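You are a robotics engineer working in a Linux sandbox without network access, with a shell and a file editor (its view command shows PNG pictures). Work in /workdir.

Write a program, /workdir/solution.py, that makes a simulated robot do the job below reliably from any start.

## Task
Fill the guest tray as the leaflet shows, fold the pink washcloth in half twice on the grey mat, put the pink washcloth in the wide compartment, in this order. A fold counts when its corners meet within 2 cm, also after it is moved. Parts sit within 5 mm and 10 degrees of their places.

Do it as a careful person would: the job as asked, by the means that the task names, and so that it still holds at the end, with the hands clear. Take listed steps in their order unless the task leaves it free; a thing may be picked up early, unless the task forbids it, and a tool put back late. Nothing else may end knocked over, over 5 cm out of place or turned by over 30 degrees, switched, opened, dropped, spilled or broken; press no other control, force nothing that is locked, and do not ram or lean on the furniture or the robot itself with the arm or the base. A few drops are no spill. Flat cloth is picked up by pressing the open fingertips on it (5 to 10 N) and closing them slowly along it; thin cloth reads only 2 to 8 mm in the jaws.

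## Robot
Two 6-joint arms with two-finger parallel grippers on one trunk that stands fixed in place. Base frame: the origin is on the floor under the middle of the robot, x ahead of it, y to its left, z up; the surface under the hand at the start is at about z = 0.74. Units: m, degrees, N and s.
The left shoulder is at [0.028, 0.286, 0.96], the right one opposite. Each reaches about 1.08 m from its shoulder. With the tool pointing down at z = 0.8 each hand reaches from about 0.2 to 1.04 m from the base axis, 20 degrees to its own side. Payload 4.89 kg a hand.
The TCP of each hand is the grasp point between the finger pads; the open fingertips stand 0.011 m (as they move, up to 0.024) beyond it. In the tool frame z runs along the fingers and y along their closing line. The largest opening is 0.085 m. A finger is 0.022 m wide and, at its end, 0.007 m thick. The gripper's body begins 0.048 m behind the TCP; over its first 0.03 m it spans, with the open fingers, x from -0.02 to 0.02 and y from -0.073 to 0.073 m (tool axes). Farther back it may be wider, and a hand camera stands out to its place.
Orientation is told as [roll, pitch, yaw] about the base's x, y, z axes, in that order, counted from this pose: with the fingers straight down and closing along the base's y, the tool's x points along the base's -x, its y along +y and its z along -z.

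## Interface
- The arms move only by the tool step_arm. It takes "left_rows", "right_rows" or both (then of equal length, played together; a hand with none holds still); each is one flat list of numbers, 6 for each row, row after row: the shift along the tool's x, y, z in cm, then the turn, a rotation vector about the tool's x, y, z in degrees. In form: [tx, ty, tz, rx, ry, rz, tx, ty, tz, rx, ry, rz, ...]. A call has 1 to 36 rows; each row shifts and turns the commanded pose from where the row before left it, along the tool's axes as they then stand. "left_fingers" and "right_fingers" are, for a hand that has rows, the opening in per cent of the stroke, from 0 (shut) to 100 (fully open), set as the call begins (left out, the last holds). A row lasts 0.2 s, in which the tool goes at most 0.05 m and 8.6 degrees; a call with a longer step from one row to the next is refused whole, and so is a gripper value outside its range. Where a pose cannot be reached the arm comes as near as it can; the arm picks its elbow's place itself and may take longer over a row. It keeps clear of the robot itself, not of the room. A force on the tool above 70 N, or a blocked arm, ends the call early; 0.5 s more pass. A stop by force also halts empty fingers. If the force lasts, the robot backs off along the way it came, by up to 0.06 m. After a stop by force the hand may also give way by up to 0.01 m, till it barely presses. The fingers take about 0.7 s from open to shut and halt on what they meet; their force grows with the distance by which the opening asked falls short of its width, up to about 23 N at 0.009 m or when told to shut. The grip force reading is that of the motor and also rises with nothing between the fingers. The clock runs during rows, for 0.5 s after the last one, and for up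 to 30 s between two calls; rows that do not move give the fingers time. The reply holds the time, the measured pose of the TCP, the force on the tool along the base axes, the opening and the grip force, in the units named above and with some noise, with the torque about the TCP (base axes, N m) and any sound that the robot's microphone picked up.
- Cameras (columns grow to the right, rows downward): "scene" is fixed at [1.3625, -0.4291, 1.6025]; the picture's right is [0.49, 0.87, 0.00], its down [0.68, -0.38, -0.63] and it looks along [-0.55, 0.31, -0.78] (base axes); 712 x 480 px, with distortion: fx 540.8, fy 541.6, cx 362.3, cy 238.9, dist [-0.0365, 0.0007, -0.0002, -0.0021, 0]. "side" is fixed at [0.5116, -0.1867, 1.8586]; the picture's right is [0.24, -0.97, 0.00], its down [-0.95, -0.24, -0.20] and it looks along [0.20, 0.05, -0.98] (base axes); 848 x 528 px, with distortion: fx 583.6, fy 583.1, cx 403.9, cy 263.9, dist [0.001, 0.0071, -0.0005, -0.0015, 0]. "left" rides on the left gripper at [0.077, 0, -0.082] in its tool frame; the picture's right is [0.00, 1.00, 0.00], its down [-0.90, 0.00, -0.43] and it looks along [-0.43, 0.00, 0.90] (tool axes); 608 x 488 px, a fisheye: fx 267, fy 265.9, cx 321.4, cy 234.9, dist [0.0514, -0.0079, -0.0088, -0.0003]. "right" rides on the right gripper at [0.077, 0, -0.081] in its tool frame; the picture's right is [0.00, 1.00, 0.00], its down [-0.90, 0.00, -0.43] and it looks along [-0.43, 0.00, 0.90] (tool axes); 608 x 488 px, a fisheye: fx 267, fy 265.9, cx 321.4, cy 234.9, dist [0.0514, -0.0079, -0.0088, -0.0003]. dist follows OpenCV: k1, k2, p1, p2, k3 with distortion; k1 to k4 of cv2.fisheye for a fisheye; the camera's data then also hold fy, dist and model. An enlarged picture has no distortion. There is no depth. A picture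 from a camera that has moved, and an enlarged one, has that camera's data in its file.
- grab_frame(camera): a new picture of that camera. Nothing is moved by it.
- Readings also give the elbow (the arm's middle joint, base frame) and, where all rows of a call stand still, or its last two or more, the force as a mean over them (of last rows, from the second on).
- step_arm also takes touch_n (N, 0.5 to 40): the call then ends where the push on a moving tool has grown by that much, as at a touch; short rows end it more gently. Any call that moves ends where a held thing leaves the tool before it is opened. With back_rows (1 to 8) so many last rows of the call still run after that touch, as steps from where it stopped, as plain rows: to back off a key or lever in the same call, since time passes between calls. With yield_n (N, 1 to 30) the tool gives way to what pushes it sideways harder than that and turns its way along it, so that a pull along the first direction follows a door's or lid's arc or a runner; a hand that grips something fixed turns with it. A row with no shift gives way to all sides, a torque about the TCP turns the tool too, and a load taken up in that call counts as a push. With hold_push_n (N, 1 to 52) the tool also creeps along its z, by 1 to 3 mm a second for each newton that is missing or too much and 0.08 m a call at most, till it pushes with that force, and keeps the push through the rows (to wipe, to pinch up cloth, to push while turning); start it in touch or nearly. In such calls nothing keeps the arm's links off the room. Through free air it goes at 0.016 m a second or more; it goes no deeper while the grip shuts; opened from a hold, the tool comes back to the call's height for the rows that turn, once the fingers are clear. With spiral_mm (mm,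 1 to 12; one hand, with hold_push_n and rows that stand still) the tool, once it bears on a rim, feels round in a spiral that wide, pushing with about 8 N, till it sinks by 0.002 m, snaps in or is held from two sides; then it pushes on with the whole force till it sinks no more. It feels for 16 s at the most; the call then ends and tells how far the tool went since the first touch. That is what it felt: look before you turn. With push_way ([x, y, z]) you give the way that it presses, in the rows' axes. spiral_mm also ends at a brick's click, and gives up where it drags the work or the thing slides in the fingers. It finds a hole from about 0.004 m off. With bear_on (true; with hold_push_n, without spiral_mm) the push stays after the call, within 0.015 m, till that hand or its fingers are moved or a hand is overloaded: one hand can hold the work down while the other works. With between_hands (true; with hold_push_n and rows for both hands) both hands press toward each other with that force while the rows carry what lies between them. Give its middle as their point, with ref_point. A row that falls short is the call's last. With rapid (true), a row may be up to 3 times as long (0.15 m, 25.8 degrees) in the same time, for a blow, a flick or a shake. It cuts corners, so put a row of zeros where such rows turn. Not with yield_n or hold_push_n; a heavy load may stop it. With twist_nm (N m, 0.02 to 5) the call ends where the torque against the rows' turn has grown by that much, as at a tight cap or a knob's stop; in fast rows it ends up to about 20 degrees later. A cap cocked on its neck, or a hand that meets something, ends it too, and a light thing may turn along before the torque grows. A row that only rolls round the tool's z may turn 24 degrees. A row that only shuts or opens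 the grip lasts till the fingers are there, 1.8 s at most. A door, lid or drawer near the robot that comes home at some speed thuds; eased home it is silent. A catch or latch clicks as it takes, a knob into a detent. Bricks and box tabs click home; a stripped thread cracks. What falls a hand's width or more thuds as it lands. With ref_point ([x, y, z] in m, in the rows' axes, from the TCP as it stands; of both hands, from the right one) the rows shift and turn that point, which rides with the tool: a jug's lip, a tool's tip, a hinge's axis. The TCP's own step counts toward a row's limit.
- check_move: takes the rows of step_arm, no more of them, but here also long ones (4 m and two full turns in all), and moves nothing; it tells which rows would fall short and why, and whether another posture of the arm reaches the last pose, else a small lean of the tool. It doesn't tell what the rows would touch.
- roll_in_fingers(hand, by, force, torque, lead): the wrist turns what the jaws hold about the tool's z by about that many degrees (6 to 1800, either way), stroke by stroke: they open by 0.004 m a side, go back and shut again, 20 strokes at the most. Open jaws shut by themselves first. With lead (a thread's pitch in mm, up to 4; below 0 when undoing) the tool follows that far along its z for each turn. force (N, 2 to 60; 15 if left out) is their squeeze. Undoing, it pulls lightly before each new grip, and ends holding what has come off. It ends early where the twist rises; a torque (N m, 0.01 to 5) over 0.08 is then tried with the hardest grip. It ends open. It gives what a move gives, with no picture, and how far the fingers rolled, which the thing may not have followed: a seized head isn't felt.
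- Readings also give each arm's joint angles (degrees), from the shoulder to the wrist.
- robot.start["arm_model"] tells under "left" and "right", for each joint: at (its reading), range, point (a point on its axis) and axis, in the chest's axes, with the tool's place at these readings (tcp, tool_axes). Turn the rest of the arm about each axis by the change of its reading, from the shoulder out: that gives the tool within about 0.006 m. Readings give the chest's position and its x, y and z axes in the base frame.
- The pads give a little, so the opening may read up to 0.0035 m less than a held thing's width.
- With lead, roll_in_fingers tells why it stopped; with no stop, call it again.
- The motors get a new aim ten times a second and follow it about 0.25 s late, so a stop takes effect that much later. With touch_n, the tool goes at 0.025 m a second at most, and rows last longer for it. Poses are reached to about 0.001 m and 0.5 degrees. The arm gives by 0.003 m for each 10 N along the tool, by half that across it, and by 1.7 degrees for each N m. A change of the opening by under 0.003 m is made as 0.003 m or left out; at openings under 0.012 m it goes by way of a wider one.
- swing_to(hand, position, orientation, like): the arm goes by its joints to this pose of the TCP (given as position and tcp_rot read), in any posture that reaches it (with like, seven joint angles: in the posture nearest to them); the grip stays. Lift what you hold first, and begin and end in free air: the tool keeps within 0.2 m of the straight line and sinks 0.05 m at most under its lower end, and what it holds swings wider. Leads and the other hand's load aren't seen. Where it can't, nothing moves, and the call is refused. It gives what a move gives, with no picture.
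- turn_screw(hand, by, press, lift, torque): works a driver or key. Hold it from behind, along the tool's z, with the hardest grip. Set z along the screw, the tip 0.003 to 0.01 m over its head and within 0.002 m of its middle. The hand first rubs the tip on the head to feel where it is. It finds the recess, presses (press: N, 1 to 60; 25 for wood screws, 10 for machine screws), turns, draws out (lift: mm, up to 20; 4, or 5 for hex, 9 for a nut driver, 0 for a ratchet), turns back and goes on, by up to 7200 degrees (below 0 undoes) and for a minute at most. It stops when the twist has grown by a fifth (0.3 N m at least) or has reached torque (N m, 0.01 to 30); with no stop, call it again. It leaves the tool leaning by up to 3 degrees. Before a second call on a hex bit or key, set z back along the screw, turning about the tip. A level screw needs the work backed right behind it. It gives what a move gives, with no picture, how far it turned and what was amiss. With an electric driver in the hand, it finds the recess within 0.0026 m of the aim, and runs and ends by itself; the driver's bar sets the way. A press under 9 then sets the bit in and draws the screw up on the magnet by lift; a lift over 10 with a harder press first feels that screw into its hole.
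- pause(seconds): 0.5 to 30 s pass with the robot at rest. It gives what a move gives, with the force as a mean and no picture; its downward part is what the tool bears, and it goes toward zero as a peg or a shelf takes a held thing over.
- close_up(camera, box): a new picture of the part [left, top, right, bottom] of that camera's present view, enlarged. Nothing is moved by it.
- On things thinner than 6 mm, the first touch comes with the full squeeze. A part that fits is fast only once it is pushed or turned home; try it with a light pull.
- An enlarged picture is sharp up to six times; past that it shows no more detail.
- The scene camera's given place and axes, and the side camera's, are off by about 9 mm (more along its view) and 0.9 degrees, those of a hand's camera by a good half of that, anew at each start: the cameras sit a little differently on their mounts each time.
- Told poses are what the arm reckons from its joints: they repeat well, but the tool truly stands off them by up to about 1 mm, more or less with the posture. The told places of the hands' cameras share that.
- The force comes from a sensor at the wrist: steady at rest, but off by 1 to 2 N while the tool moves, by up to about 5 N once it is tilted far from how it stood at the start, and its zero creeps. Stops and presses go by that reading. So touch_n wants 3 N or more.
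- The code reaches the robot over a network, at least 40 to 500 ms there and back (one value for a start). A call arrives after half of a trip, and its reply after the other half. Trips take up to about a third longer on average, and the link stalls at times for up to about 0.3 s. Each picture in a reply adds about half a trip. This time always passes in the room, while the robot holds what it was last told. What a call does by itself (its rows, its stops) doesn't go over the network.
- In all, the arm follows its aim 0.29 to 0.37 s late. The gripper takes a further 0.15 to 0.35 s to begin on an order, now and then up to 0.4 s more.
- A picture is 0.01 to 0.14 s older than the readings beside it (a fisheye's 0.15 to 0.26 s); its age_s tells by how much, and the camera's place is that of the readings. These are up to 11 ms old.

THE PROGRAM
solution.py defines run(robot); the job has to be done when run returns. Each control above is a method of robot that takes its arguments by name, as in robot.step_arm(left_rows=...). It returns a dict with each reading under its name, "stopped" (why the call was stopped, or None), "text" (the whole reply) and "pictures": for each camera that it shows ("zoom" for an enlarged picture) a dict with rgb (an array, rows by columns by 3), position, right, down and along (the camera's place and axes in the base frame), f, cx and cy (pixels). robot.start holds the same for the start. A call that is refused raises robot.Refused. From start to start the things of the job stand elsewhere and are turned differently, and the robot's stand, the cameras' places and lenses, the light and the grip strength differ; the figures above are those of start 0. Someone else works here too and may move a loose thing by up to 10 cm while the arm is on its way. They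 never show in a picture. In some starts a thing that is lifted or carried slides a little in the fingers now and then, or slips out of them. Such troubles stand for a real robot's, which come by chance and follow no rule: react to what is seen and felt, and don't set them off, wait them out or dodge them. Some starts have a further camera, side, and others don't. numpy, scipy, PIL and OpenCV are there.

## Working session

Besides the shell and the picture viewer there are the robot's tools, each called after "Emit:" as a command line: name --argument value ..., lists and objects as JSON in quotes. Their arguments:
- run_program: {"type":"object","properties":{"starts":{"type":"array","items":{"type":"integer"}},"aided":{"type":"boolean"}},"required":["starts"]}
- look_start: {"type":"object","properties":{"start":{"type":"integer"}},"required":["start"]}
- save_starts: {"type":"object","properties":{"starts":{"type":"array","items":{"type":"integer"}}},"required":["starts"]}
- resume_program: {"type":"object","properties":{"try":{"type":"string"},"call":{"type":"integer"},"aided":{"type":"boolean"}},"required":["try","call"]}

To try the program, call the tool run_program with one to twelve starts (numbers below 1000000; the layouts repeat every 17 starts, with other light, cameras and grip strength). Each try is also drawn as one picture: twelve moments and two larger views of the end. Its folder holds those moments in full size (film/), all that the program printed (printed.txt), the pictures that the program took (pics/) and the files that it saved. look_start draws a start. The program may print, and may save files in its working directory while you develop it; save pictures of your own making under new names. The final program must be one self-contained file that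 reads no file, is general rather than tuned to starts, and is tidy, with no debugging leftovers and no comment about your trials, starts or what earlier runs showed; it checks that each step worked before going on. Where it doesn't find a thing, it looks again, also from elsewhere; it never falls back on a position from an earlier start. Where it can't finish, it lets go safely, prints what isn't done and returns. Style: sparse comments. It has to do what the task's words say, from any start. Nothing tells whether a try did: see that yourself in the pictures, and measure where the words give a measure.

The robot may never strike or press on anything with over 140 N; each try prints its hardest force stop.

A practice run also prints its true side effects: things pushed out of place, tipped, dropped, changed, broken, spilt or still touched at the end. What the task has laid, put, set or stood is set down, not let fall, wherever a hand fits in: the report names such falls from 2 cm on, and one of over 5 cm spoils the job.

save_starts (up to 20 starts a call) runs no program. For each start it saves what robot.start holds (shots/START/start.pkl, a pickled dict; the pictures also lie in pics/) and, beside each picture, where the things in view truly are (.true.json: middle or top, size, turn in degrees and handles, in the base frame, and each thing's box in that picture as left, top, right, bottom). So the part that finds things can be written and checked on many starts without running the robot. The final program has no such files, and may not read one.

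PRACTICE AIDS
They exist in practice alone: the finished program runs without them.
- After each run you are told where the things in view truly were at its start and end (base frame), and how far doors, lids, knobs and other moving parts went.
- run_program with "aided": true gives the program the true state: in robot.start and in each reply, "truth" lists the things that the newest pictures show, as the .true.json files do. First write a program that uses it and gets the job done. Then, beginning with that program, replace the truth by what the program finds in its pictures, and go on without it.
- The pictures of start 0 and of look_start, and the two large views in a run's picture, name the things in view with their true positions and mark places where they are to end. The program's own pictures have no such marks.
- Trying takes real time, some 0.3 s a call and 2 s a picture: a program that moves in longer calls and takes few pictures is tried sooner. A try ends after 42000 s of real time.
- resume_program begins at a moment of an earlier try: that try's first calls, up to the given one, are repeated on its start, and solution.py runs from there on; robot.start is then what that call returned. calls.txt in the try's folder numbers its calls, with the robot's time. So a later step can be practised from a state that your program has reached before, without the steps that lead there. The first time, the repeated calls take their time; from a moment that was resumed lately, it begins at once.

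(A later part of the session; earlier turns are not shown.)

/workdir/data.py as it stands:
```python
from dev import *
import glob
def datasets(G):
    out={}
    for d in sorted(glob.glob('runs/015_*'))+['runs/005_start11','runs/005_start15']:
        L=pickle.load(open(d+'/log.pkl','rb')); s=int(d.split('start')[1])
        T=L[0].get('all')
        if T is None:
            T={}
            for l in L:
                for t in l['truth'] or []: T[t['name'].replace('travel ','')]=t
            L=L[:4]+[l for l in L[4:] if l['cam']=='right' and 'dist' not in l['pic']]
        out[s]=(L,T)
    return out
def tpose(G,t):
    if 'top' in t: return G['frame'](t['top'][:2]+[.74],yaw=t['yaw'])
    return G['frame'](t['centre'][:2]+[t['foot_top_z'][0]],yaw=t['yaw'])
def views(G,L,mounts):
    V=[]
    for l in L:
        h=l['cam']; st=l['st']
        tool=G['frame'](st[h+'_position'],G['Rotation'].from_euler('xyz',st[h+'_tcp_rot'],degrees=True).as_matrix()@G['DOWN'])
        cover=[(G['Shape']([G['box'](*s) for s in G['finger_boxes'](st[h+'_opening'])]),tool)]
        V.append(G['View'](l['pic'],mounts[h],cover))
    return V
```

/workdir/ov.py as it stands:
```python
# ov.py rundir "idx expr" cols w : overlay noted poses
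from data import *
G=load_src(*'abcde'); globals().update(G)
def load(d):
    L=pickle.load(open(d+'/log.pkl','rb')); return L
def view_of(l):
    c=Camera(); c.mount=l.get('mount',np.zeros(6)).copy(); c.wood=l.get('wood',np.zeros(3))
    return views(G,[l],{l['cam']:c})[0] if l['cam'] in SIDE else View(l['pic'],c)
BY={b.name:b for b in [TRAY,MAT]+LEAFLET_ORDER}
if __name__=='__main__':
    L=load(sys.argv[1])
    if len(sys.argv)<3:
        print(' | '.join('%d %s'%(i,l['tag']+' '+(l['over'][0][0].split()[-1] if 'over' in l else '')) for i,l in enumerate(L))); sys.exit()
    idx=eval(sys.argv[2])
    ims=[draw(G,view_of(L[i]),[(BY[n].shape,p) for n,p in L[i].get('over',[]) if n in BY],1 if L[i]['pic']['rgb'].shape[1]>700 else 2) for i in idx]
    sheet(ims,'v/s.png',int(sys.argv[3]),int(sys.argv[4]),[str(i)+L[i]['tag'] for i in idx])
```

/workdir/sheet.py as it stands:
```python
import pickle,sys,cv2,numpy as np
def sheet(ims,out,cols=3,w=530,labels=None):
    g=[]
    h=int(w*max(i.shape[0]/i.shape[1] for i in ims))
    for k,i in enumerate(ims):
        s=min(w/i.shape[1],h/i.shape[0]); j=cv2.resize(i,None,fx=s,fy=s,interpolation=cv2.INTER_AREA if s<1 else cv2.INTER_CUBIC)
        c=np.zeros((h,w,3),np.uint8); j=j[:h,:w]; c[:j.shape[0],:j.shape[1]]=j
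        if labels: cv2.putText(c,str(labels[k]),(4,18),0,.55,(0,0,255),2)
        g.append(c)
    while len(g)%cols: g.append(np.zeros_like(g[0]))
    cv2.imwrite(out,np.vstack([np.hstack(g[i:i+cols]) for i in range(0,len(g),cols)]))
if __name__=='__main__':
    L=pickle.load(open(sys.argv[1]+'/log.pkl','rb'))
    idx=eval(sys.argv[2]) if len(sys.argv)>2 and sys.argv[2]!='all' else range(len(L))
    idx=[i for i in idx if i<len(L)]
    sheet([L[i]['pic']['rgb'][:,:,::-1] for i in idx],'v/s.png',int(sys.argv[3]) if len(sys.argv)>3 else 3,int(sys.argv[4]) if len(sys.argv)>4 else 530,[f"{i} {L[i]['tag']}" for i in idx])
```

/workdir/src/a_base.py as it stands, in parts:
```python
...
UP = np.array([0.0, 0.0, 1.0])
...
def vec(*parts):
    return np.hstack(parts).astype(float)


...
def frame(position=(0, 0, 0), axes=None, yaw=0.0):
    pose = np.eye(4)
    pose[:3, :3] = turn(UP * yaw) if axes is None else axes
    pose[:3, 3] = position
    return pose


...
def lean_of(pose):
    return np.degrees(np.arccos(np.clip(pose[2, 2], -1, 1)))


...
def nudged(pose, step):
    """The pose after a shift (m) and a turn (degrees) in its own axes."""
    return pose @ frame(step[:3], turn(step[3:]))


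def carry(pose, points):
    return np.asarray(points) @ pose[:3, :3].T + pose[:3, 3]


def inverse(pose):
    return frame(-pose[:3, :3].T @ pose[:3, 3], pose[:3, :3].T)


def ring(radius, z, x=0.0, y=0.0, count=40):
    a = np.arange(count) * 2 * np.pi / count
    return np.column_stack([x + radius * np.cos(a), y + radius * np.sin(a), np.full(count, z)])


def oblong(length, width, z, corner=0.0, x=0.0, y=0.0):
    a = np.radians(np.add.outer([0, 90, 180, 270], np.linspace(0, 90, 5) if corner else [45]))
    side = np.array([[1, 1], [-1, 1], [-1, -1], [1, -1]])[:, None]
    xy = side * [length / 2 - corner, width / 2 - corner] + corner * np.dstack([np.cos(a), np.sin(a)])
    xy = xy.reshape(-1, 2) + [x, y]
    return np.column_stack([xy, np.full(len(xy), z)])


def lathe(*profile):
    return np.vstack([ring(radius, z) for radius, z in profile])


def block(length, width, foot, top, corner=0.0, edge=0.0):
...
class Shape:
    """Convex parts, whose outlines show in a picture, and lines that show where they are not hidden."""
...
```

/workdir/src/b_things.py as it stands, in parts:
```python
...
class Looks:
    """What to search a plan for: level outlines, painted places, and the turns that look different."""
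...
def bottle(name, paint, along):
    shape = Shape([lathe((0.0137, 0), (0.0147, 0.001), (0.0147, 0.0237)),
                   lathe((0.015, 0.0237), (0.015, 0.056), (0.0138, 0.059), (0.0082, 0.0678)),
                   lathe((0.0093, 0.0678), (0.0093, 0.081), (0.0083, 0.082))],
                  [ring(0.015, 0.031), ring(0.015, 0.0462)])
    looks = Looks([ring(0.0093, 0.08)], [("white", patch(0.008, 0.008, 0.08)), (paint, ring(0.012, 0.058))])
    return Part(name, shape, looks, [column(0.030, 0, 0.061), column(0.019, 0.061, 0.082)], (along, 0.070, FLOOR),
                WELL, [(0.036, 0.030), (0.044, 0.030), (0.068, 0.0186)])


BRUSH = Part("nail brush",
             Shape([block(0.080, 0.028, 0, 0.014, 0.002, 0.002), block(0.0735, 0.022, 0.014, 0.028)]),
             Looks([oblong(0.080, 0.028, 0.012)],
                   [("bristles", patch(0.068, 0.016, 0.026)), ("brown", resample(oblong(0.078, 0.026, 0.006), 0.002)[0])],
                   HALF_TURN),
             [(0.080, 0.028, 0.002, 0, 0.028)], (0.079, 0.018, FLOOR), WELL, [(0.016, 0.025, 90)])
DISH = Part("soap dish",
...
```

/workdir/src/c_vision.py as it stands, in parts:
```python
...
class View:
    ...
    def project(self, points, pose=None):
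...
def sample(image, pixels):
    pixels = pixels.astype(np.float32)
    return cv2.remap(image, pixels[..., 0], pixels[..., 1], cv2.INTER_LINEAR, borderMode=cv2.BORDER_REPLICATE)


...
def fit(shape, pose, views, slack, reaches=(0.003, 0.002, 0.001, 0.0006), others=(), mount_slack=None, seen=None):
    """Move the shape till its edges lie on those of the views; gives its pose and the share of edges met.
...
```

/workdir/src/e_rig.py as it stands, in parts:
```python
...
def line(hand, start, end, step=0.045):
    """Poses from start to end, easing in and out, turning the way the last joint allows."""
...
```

View /workdir/v/s.png

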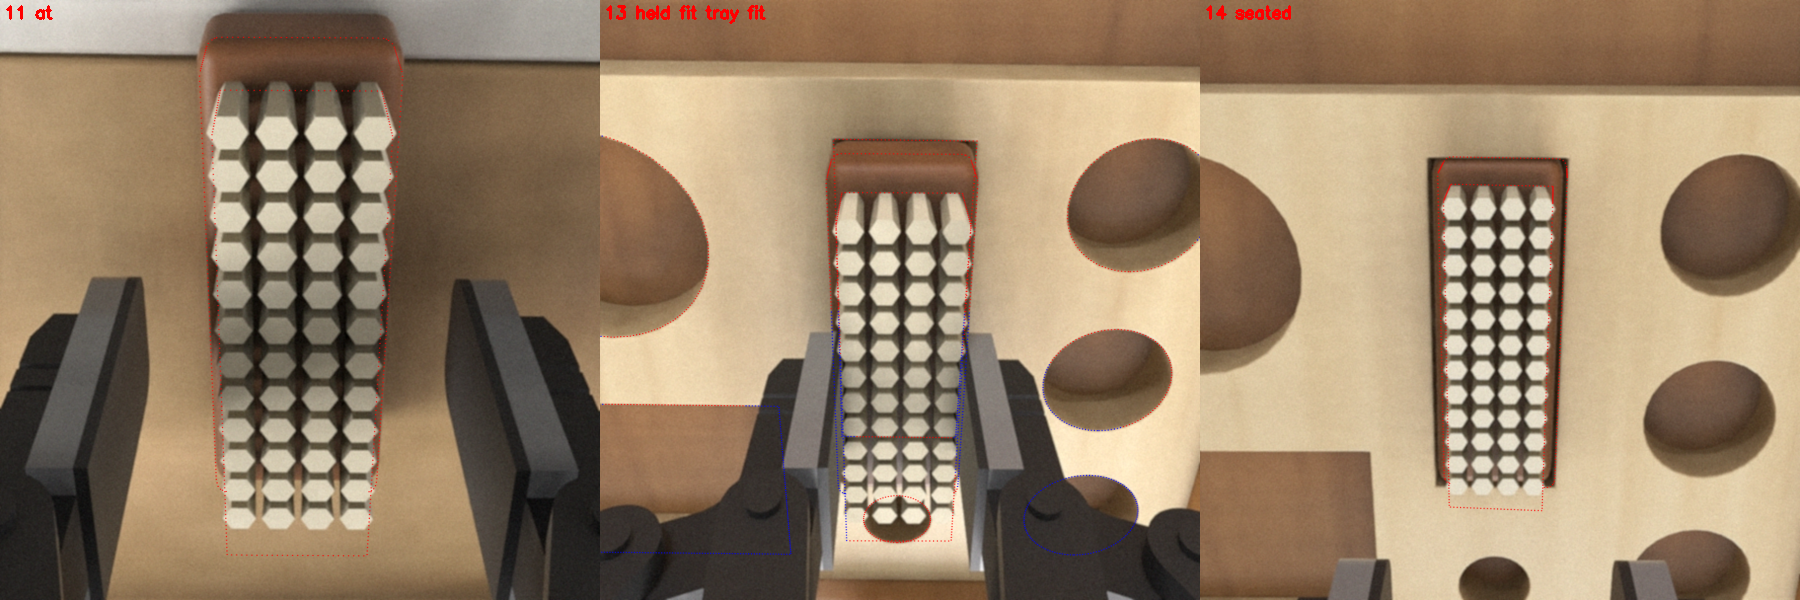

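```bash
cd /workdir && cat > t9.py <<'E'
from ov import *
L=load('runs/016_start34')
def rect(v,pose,z,hx,hy,cell=.0001):
    g=np.stack(np.meshgrid(np.arange(-hx,hx,cell),np.arange(hy,-hy,-cell)),-1); P=carry(pose,np.dstack([g,np.full(g.shape[:2],z)]))
    im=sample(v.picture['rgb'][:,:,::-1],v.project(P)).copy()
    for x in np.arange(-.05,.051,.01):
        u=int((x+hx)/cell); cv2.line(im,(u,0),(u,im.shape[0]),(0,0,255),1)
    for y in np.arange(-.02,.021,.01):
        u=int((hy-y)/cell); cv2.line(im,(0,u),(im.shape[1],u),(0,0,255),1)
    return im
if __name__=='__main__':
    ims=[]
    p=frame((.666,-.343,.74),yaw=.8)
    for z in (.028,.014): ims.append(rect(view_of(L[11]),p,z,.05,.02))
    tray=L[13]['over'][1][1]; p=tray@BRUSH.seat
    for z in (.028,.014): ims.append(rect(view_of(L[14]),p,z,.05,.02))
    sheet(ims,'v/s.png',2,1000)
E
python3 t9.py
```

```text
(no output)
```

View /workdir/v/s.png

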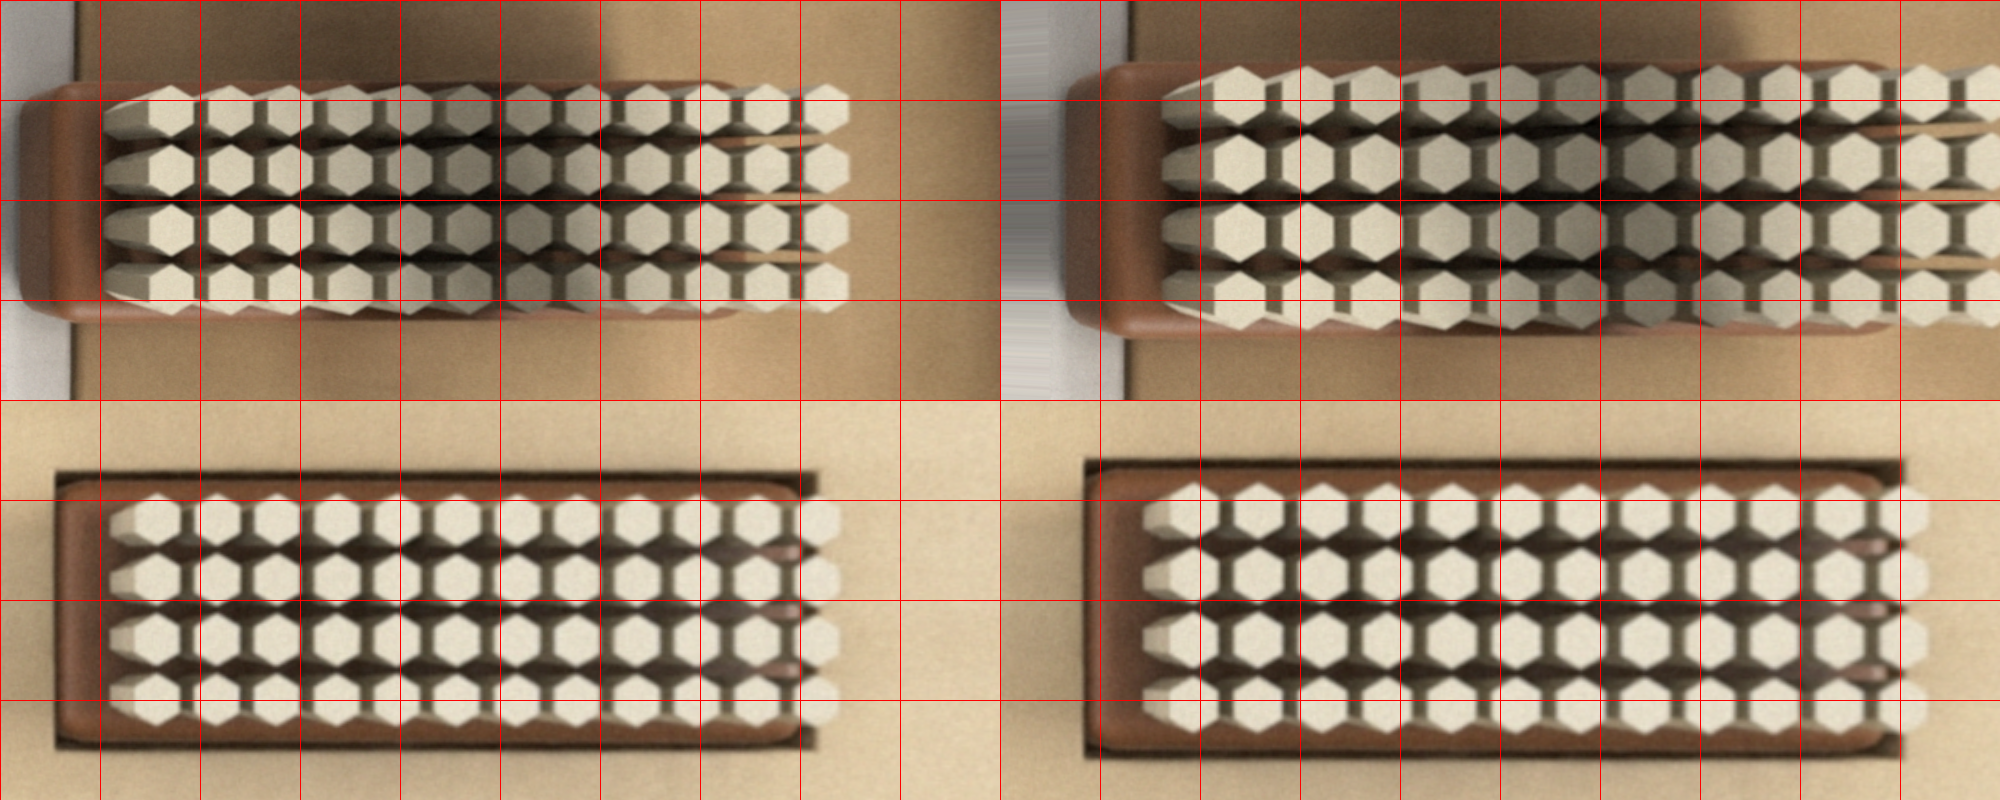

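```bash
cd /workdir && python3 - <<'E'
p='src/b_things.py'; s=open(p).read()
s=s.replace('''Shape([block(0.080, 0.028, 0, 0.014, 0.002, 0.002), block(0.0735, 0.022, 0.014, 0.028)]),''','''Shape([block(0.080, 0.028, 0, 0.014, 0.003, 0.003),
                    np.vstack([oblong(0.069, 0.021, 0.014), oblong(0.0705, 0.0216, 0.028, 0.001)])]),''')
s=s.replace("[(0.016, 0.025, 90)])","[(0.016, 0.023, 90)])")
open(p,'w').write(s)
E
cat > t10.py <<'E'
from ov import *
L=load('runs/016_start34')
tray=L[13]['over'][1][1]
hexes=[ring(.0026,.028,0,0,12)[1::2]+[x,y,0] for x in np.arange(-.033,.034,.006) for y in (-.009,-.003,.003,.009)]
ends=[h for h in hexes if abs(h[:,0].mean())>.03]
for name,lines in (('plain',[]),('ends',ends),('all',hexes)):
  sh=Shape([p.points for p in BRUSH.shape.parts],lines)
  for i,p in ((10,frame((.666,-.343,.74),yaw=.8)),(11,frame((.666,-.343,.74),yaw=.8)),(14,tray@BRUSH.seat)):
    v=view_of(L[i]); txt=''
    for dx in (-6,-4,-2,0,2,4,6):
        q,sh_=fit(sh,nudged(p,vec(dx/1e3,.001,0,0,0,1)),[v],vec(.01,.01,.0005,0,0,3))
        txt+=' %4.1f/%.2f'%((inverse(p)@q)[0,3]*1e3,sh_)
    print(name,i,txt)
E
python3 t10.py
```

```text
plain 10  -7.4/0.39 -4.2/0.37  0.3/0.42  0.3/0.43  0.4/0.45  0.4/0.44  6.8/0.42
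plain 11  -5.3/0.65 -4.3/0.66 -0.4/0.57  0.4/0.69  0.4/0.69  3.7/0.71  6.4/0.58
plain 14  -7.4/0.37 -4.1/0.41 -0.6/0.38  0.8/0.41  0.8/0.41  3.8/0.38  6.6/0.39
ends 10  -7.3/0.28 -4.1/0.35  0.0/0.43  0.0/0.45  0.0/0.44  3.5/0.38  6.2/0.27
ends 11  -5.3/0.71 -4.2/0.60  0.4/0.78  0.4/0.77  0.4/0.76  3.7/0.61  5.7/0.66
ends 14  -6.9/0.36 -4.3/0.37 -1.1/0.39  0.8/0.44  1.4/0.39  3.3/0.32  6.8/0.35
all 10  -5.9/0.65 -1.8/0.44 -0.2/0.66  0.2/0.71  3.9/0.43  4.0/0.55  6.2/0.63
all 11  -5.7/0.86 -4.0/0.59  0.4/0.88  0.4/0.89  0.4/0.88  6.1/0.76  6.3/0.80
all 14  -5.9/0.40 -4.2/0.44 -1.4/0.83  0.5/0.39  1.5/0.42  3.3/0.38  6.5/0.42
```

```bash
cd /workdir && python3 ov.py runs/016_start34 "[43,45,46,53,55,56]" 3 660
```

```text
(no output)
```

View /workdir/v/s.png

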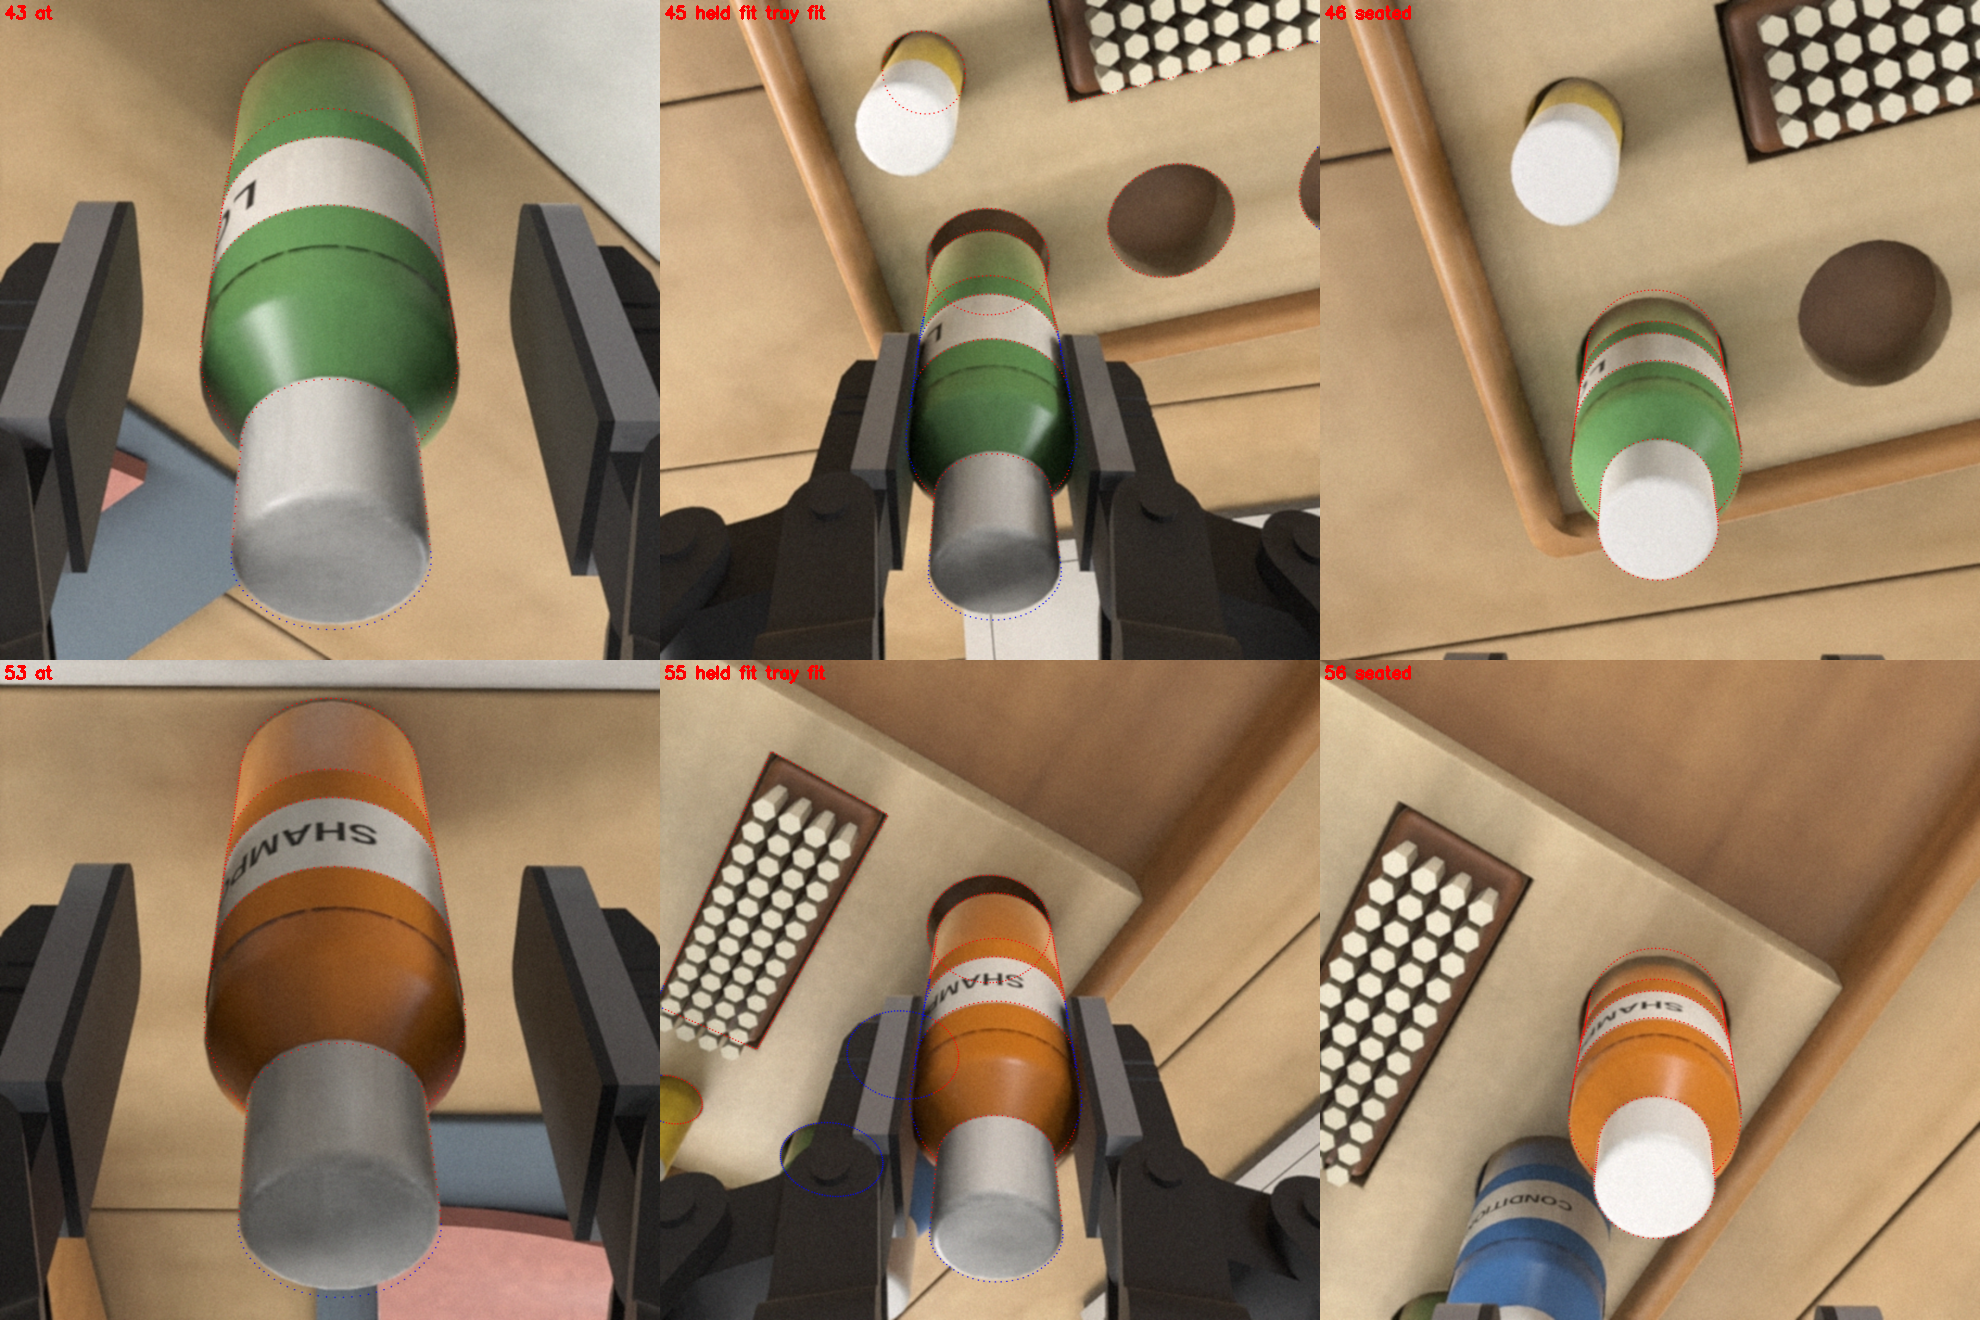

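```bash
cd /workdir && cat > t11.py <<'E'
from ov import *
L=load('runs/016_start34')
def sh(k,kl,kc,top,lab):
    return Shape([lathe((0.0137*kl, 0), (0.0147*kl, 0.001), (0.0147*kl, 0.0237)),
                   lathe((0.015*k, 0.0237), (0.015*k, 0.056), (0.0138*k, 0.059), (0.0082, 0.0678)),
                   lathe((0.0093*kc, 0.0678+lab), (0.0093*kc, top-.001), (0.0083*kc, top))],
                  [ring(0.015*k, 0.031+lab), ring(0.015*k, 0.0462+lab)])
for prm in [(1,1,1,.082,0),(1.015,1.015,1.015,.082,0),(1.015,1.015,1.015,.082,.0005),(1.02,1.02,1.02,.082,.0008),(1.01,1.02,1.03,.082,.0005)]:
    S=sh(*prm); txt=''
    for i in (43,48,53,45,50,55,46,51,56):
        l=L[i]; n,p=l['over'][0]; t=[t for t in l['truth'] if n in t['name']][0]
        q,s=fit(S,p,[view_of(l)],vec(.003,.003,.003,1,1,0),(.002,.001,.0006,.0006))
        txt+=' (%.1f %.1f %.1f l%.1f %.2f)'%(*((carry(q,UP*.041)-t['centre'])*1e3),lean_of(q),s)
    print(prm,txt)
E
python3 t11.py
```

```text
(1, 1, 1, 0.082, 0)  (-1.7 -1.0 1.8 l0.2 0.85) (-2.4 -0.3 1.9 l0.4 0.86) (-1.9 0.1 1.5 l0.2 0.89) (-2.9 0.3 2.5 l0.8 0.82) (-0.8 1.2 1.1 l0.4 0.83) (-1.6 1.4 0.6 l0.7 0.82) (-2.3 0.8 5.0 l0.8 0.81) (-1.4 1.7 3.4 l0.7 0.85) (-2.0 1.8 4.2 l0.9 0.81)
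(1.015, 1.015, 1.015, 0.082, 0)  (-0.8 -0.1 0.1 l0.3 0.94) (-1.3 0.3 0.2 l0.4 0.93) (-0.7 0.2 0.1 l0.3 0.95) (-1.8 0.1 0.9 l0.9 0.87) (-0.9 1.1 1.4 l0.5 0.85) (-1.6 1.2 0.6 l0.7 0.80) (-1.2 0.6 2.4 l0.5 0.81) (-1.0 0.9 1.6 l0.4 0.85) (-1.4 1.0 2.1 l0.6 0.84)
(1.015, 1.015, 1.015, 0.082, 0.0005)  (-0.7 -0.0 -0.2 l0.7 0.94) (-1.2 0.4 -0.2 l0.7 0.93) (-0.7 0.2 -0.1 l0.7 0.93) (-2.3 0.1 1.5 l1.0 0.80) (-1.0 1.2 1.7 l0.5 0.77) (-0.8 0.3 -1.3 l0.5 0.85) (-0.9 0.6 1.6 l0.7 0.88) (-1.0 1.0 1.9 l0.7 0.85) (-1.5 1.1 2.3 l0.8 0.88)
(1.02, 1.02, 1.02, 0.082, 0.0008)  (-0.4 0.3 -0.9 l0.7 0.95) (-0.9 0.6 -0.8 l0.7 0.91) (-0.2 0.2 -1.0 l0.7 0.88) (-0.7 -0.1 -1.1 l0.7 0.90) (0.1 -0.1 -1.1 l0.4 0.79) (-0.6 0.0 -1.8 l0.5 0.81) (-0.7 0.5 1.2 l0.8 0.84) (-0.9 0.8 1.4 l0.8 0.82) (-1.3 0.8 1.8 l0.9 0.82)
(1.01, 1.02, 1.03, 0.082, 0.0005)  (-0.8 -0.0 -0.5 l0.1 0.89) (-1.7 0.1 0.7 l1.0 0.86) (-1.1 0.1 0.5 l1.0 0.84) (-1.8 0.1 0.7 l1.0 0.81) (-0.6 0.8 0.6 l0.5 0.81) (-1.3 0.7 -0.3 l0.7 0.79) (-0.6 0.5 0.4 l0.2 0.86) (-0.7 0.6 0.2 l0.2 0.88) (-1.1 0.6 0.6 l0.3 0.89)
```

```bash
cd /workdir && python3 - <<'E'
p='src/b_things.py'; s=open(p).read()
a=s.index("    shape = Shape([lathe((0.0137"); b=s.index("    looks = Looks([ring(0.0093")
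s=s[:a]+'''    shape = Shape([lathe((0.014, 0), (0.015, 0.001), (0.015, 0.0237)),
                   lathe((0.0152, 0.0237), (0.0152, 0.056), (0.014, 0.059), (0.0082, 0.0678)),
                   lathe((0.00955, 0.0683), (0.00955, 0.081), (0.0085, 0.082))],
                  [ring(0.0152, 0.0315), ring(0.0152, 0.0467)])
'''+s[b:]
s=s.replace('''oblong(0.0705, 0.0216, 0.028, 0.001)])]),''','''oblong(0.0705, 0.0216, 0.028, 0.001)])],
                   [ring(0.0026, 0.028, x, y, 12)[1::2] for x in (-0.033, 0.033) for y in (-0.009, -0.003, 0.003, 0.009)]),''')
open(p,'w').write(s)
E
for r in 009 012 013 014; do echo == $r; cut -c1-220 runs/${r}_start8/printed.txt; done
```

```text
== 009
 t 92.3 open 0.0752 0.0851 F [0.3, 0.8, 0.4] [-0.2, 0.2, 0.2] z 0.9 0.9 corners [[745, 312, 746], [751, 53, 746], [1014, 56, 746], [1007, 316, 746]] 0.749 1.0
press t 100.4 open 0.0403 0.0403 F [-1.4, 0.2, 6.9] [-2.0, -0.9, 8.1] z 0.7674 0.7663 corners [[745, 312, 746], [752, 53, 746], [1014, 56, 746], [1007, 316, 746]] 0.749 1.0
close t 103.2 open 0.0046 0.0046 F [5.0, 0.0, 7.2] [5.4, 0.2, 7.3] z 0.7701 0.7686 corners [[759, 311, 746], [767, 54, 748], [1003, 58, 746], [992, 317, 747]] 0.759 0.98
dragged t 106.6 open 0.0046 0.0046 F [0.6, -0.1, -0.1] [-0.3, 0.4, -0.1] z 0.8807 0.8802 corners [[697, 307, 857], [698, 57, 860], [885, 48, 746], [885, 307, 746]] 0.871 0.79
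over t 110.4 open 0.0046 0.0046 F [-0.4, 0.2, 0.1] [-0.1, 0.0, 0.6] z 0.7879 0.7879 corners [[849, 307, 764], [849, 56, 767], [885, 48, 746], [885, 307, 746]] 0.779 0.53
open t 112.1 open 0.0403 0.0403 F [-0.3, 0.2, 0.1] [0.0, 0.0, 0.3] z 0.788 0.7879 corners [[864, 303, 779], [865, 61, 777], [885, 48, 746], [885, 307, 746]] 0.779 0.53
away t 118.8 open 0.0403 0.0403 F [0.7, -0.1, 0.7] [0.7, 0.6, 0.0] z 0.8502 0.919 corners [[885, 306, 760], [884, 57, 760], [885, 48, 746], [885, 307, 746]] 0.761 0.53
CALL 12
press t 124.5 open 0.0455 0.0403 F [-2.5, 1.2, 7.1] [0.3, 0.6, -0.2] z 0.7685 0.9191 corners [[885, 307, 760], [884, 57, 760], [885, 48, 746], [885, 307, 746]] 0.761 0.53
close t 127.4 open 0.0077 0.0403 F [0.1, 0.1, 7.9] [-0.3, 0.3, 0.3] z 0.7729 0.9191 corners [[870, 303, 787], [885, 67, 760], [885, 48, 746], [883, 308, 749]] 0.787 0.49
top t 131.4 open 0.0049 0.0403 F [-0.1, 0.7, -0.1] [-0.2, 0.0, -0.2] z 0.8797 0.919 corners [[866, 169, 890], [886, 69, 760], [885, 48, 746], [884, 191, 862]] 0.89 0.31
over t 135.1 open 0.0049 0.0403 F [-0.2, 0.8, 0.2] [-0.7, 0.6, -0.6] z 0.8024 0.9188 corners [[870, 75, 813], [888, 69, 757], [885, 48, 746], [883, 76, 780]] 0.814 0.27
open t 137.3 open 0.0448 0.0403 F [-0.1, 0.6, 0.3] [-0.6, 0.3, -0.5] z 0.8024 0.9188 corners [[883, 50, 800], [889, 69, 756], [885, 48, 746], [884, 71, 769]] 0.809 0.27
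away t 139.7 open 0.0448 0.0403 F [-0.2, 0.6, -0.4] [-0.6, 0.1, -0.3] z 0.8837 0.9188 corners [[883, 28, 743], [889, 69, 756], [885, 48, 746], [884, 71, 765]] 0.807 0.3
real 478 s, calls 23
== 012
        t119 w 40.3 40.3 F [0.7, -0.1, 0.7] [0.7, 0.6, 0.0] z 0.8503 0.9186 (885 306 760) (884 57 760) (885 48 746) (885 307 746) 0.761 0.53 
press   t126 w 45.5 40.3 F [-2.8, 2.1, 6.8] [0.2, 0.6, -0.1] z 0.7687 0.9187 (885 307 760) (884 57 760) (885 48 746) (885 307 746) 0.761 0.53 
step    t127 w 36.0 40.3 F [-0.6, 3.9, 6.4] [0.0, 0.5, 0.2] z 0.7693 0.9186 (886 307 760) (884 57 760) (885 48 746) (885 307 746) 0.761 0.53 
step    t129 w 26.2 40.3 F [-1.6, 2.2, 6.6] [0.3, 0.5, 0.1] z 0.7699 0.9187 (883 307 762) (884 57 760) (885 48 746) (883 308 746) 0.762 0.53 
step    t131 w 17.5 40.3 F [0.1, 0.1, 8.2] [0.5, 1.0, 0.0] z 0.7711 0.9187 (881 298 777) (884 57 760) (885 48 746) (874 301 767) 0.777 0.51 
step    t134 w 9.1 40.3 F [0.4, -0.9, 7.5] [0.2, 0.2, 0.3] z 0.7717 0.9186 (874 285 790) (884 57 760) (885 48 746) (868 292 779) 0.79 0.5 
shut    t135 w 9.1 40.3 F [0.3, -0.6, 7.4] [0.5, 0.8, 0.0] z 0.7717 0.9187 (874 285 790) (884 57 760) (885 48 746) (868 292 779) 0.79 0.5 
drag    t137 w 8.0 40.3 F [-0.9, -0.8, -0.5] [0.3, 0.2, -0.1] z 0.7826 0.9185 (878 317 795) (884 91 760) (886 81 746) (870 323 785) 0.795 0.49 
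top     t140 w 8.0 40.3 F [0.0, 0.2, -0.2] [-0.1, 0.7, -0.4] z 0.8845 0.9185 (879 212 895) (884 91 761) (886 81 746) (859 258 873) 0.895 0.34 
over    t143 w 8.0 40.3 F [-0.7, 0.3, 0.2] [0.0, 0.7, 0.3] z 0.8015 0.9186 (882 128 811) (885 91 760) (886 81 746) (870 138 807) 0.811 0.27 spread 59
open    t144 w 45.1 40.3 F [-0.7, 0.4, -0.1] [-0.1, 0.7, 0.0] z 0.8016 0.9185 (885 92 792) (886 91 758) (886 81 746) (879 101 789) 0.792 0.27 spread 21
away    t149 w 45.1 40.3 F [0.0, 0.0, -0.4] [0.3, 0.8, 0.0] z 0.9492 0.9185 (886 75 756) (887 90 752) (886 81 746) (884 90 764) 0.779 0.28 spread 15
CALL 16
press   t157 w 45.1 62.6 F [-0.2, -0.2, 0.2] [-1.3, -2.2, 7.5] z 0.9494 0.7672 (885 76 756) (887 91 752) (886 81 746) (882 90 765) 0.778 0.28 spread 15
step    t159 w 45.1 52.2 F [-0.1, -0.1, 0.3] [-2.2, -3.1, 6.6] z 0.9495 0.7687 (885 77 756) (887 91 752) (886 81 746) (881 91 767) 0.778 0.28 spread 14
step    t161 w 45.1 40.3 F [-0.1, -0.3, 0.0] [-2.2, -0.7, 6.5] z 0.9494 0.7698 (881 78 758) (885 91 756) (882 82 748) (878 94 776) 0.779 0.26 spread 16
step    t163 w 45.1 30.4 F [-0.5, 0.2, -0.2] [-3.1, -1.5, 9.7] z 0.9495 0.7712 (878 85 772) (882 94 767) (876 85 749) (875 111 791) 0.791 0.25 spread 26
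step    t165 w 45.1 20.3 F [0.0, -0.2, -0.1] [-1.0, -3.9, 10.4] z 0.9495 0.7736 (875 92 780) (879 100 776) (872 89 751) (876 126 795) 0.795 0.24 spread 37
step    t167 w 45.1 13.6 F [0.0, -0.2, -0.1] [-0.1, -1.5, 7.5] z 0.9494 0.7758 (871 98 783) (876 106 780) (866 95 755) (876 134 798) 0.798 0.23 spread 40
shut    t168 w 45.1 13.6 F [-0.1, 0.2, -0.2] [-0.3, -1.4, 7.6] z 0.9494 0.7758 (871 98 783) (876 106 780) (866 95 755) (876 134 798) 0.798 0.23 spread 40
up      t171 w 45.1 12.9 F [-0.3, -0.3, 0.0] [0.0, 0.9, 0.1] z 0.9492 0.7937 (870 105 801) (875 113 797) (869 105 776) (873 143 816) 0.816 0.22 spread 38
there   t176 w 45.1 11.9 F [-0.3, -0.1, 0.0] [0.2, 0.5, -0.2] z 0.9492 0.9233 (936 -189 917) (944 -188 914) (943 -179 901) (972 -192 942) 0.942 0.14 spread 36
down    t181 w 45.1 11.9 F [0.1, -0.3, 0.1] [0.5, -0.4, 1.9] z 0.9493 0.7863 (863 -188 780) (870 -187 777) (868 -176 766) (895 -191 806) 0.806 0.21 spread 32
open    t183 w 45.1 50.0 F [0.0, -0.3, 0.0] [-0.1, 0.0, 0.3] z 0.9492 0.7854 (853 -195 780) (861 -193 776) (853 -180 764) (875 -199 794) 0.798 0.24 spread 29
away    t185 w 45.1 50.0 F [-0.1, -0.4, 0.2] [0.3, 0.3, -0.4] z 0.9492 0.8728 (843 -203 760) (842 -200 754) (839 -201 749) (862 -205 767) 0.783 0.28 spread 23
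real 655 s, calls 34
== 013
        t149 w 45.1 40.3 F [0.0, 0.1, 0.0] [0.3, 0.7, 0.2] z 0.9492 0.9185 (886 75 756) (887 90 752) (886 81 746) (884 90 764) 0.779 0.28 spread 15
press   t159 w 45.1 62.6 F [0.1, -0.1, 0.0] [-1.6, -2.2, 7.3] z 0.9494 0.7674 (886 77 756) (887 91 752) (886 81 746) (882 91 765) 0.778 0.28 spread 14
step    t160 w 45.1 50.0 F [0.0, -0.1, -0.4] [-2.2, -3.1, 7.4] z 0.9494 0.7688 (885 77 755) (887 91 752) (886 81 746) (881 91 768) 0.778 0.27 spread 14
step    t162 w 45.1 35.7 F [-0.1, -0.2, -0.4] [-2.9, -0.3, 8.8] z 0.9495 0.7702 (880 82 764) (883 92 762) (879 83 749) (877 101 784) 0.784 0.26 spread 19
step    t163 w 45.1 22.7 F [-0.1, 0.1, -0.1] [-2.8, -5.5, 9.2] z 0.9495 0.773 (877 91 777) (881 99 774) (874 88 752) (876 124 794) 0.794 0.24 spread 36
step    t165 w 45.1 13.3 F [-0.4, 0.1, -0.2] [-1.0, -1.5, 8.9] z 0.9494 0.7754 (873 99 780) (878 107 778) (870 100 762) (874 136 799) 0.799 0.22 spread 37
shut    t167 w 45.1 13.3 F [0.0, 0.0, -0.2] [-0.5, -1.4, 7.5] z 0.9494 0.7756 (873 99 780) (878 107 778) (870 100 762) (874 136 799) 0.799 0.22 spread 37
up      t170 w 45.1 12.3 F [-0.1, 0.4, 0.3] [0.1, 0.8, -0.7] z 0.9492 0.9274 (869 110 932) (873 118 931) (869 113 915) (869 146 954) 0.954 0.14 spread 35
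there   t175 w 45.1 11.5 F [-0.3, 0.0, 0.2] [-0.6, 0.5, -0.8] z 0.9492 0.9231 (949 -184 922) (958 -185 918) (954 -178 904) (987 -191 941) 0.941 0.13 spread 38
down    t179 w 45.1 11.5 F [-0.3, 0.0, 0.2] [-0.1, 0.3, 2.5] z 0.9493 0.7869 (874 -183 788) (883 -184 784) (878 -176 770) (907 -190 806) 0.806 0.21 spread 33
CALL 15
open    t182 w 45.1 22.7 F [-0.1, 0.2, 0.0] [-0.3, 0.6, 0.6] z 0.9493 0.7861 (866 -188 782) (875 -187 779) (873 -181 767) (892 -192 803) 0.803 0.22 spread 26
open    t184 w 45.1 33.9 F [-0.3, 0.2, 0.3] [-0.1, 0.5, -0.4] z 0.9492 0.7862 (863 -194 782) (873 -191 779) (870 -186 769) (886 -195 801) 0.801 0.23 spread 23
away    t187 w 45.1 33.9 F [0.1, -0.2, 0.3] [-0.2, 0.3, -0.8] z 0.9492 0.8843 (847 -197 757) (857 -197 755) (838 -199 749) (864 -199 771) 0.783 0.28 spread 26
real 352 s, calls 17
== 014
        t175 w 45.1 11.5 F [-0.3, 0.0, 0.2] [-0.6, 0.5, -0.8] z 0.9492 0.9228 (949 -184 922) (958 -185 918) (954 -178 904) (987 -191 941) 0.941 0.13 spread 38
down    t181 w 45.1 11.5 F [-0.1, 0.3, 0.1] [1.2, -1.2, -0.1] z 0.9492 0.7935 (863 -186 780) (872 -186 780) (874 -178 768) (885 -194 811) 0.811 0.23 spread 23
open    t184 w 45.1 34.3 F [0.0, 0.4, 0.2] [1.0, -0.4, -1.0] z 0.9492 0.7933 (857 -190 777) (867 -189 777) (868 -181 764) (875 -198 798) 0.805 0.24 spread 19
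away    t187 w 45.1 34.3 F [-0.3, 0.1, 0.3] [0.3, 0.3, -0.6] z 0.9492 0.8822 (839 -194 760) (842 -194 754) (840 -193 749) (857 -196 768) 0.784 0.28 spread 18
real 163 s, calls 7
```

```bash
cd /workdir && python3 - <<'E'
import pickle,cv2
from sheet import sheet
ims=[];lab=[]
for r,tags in (('009',('fold1','top','over','away')),('012',('away','shut','up')),('014',('down','away'))):
    L=pickle.load(open(f'runs/{r}_start8/log.pkl','rb'))
    for l in L:
        if l['tag'] in tags and l['cam']!='side' and len(ims)<15: ims.append(l['pic']['rgb'][:,:,::-1]); lab.append(r+' '+l['tag']+' '+l['cam'])
sheet(ims,'v/s.png',5,400,lab)
E
```

```text
(no output)
```

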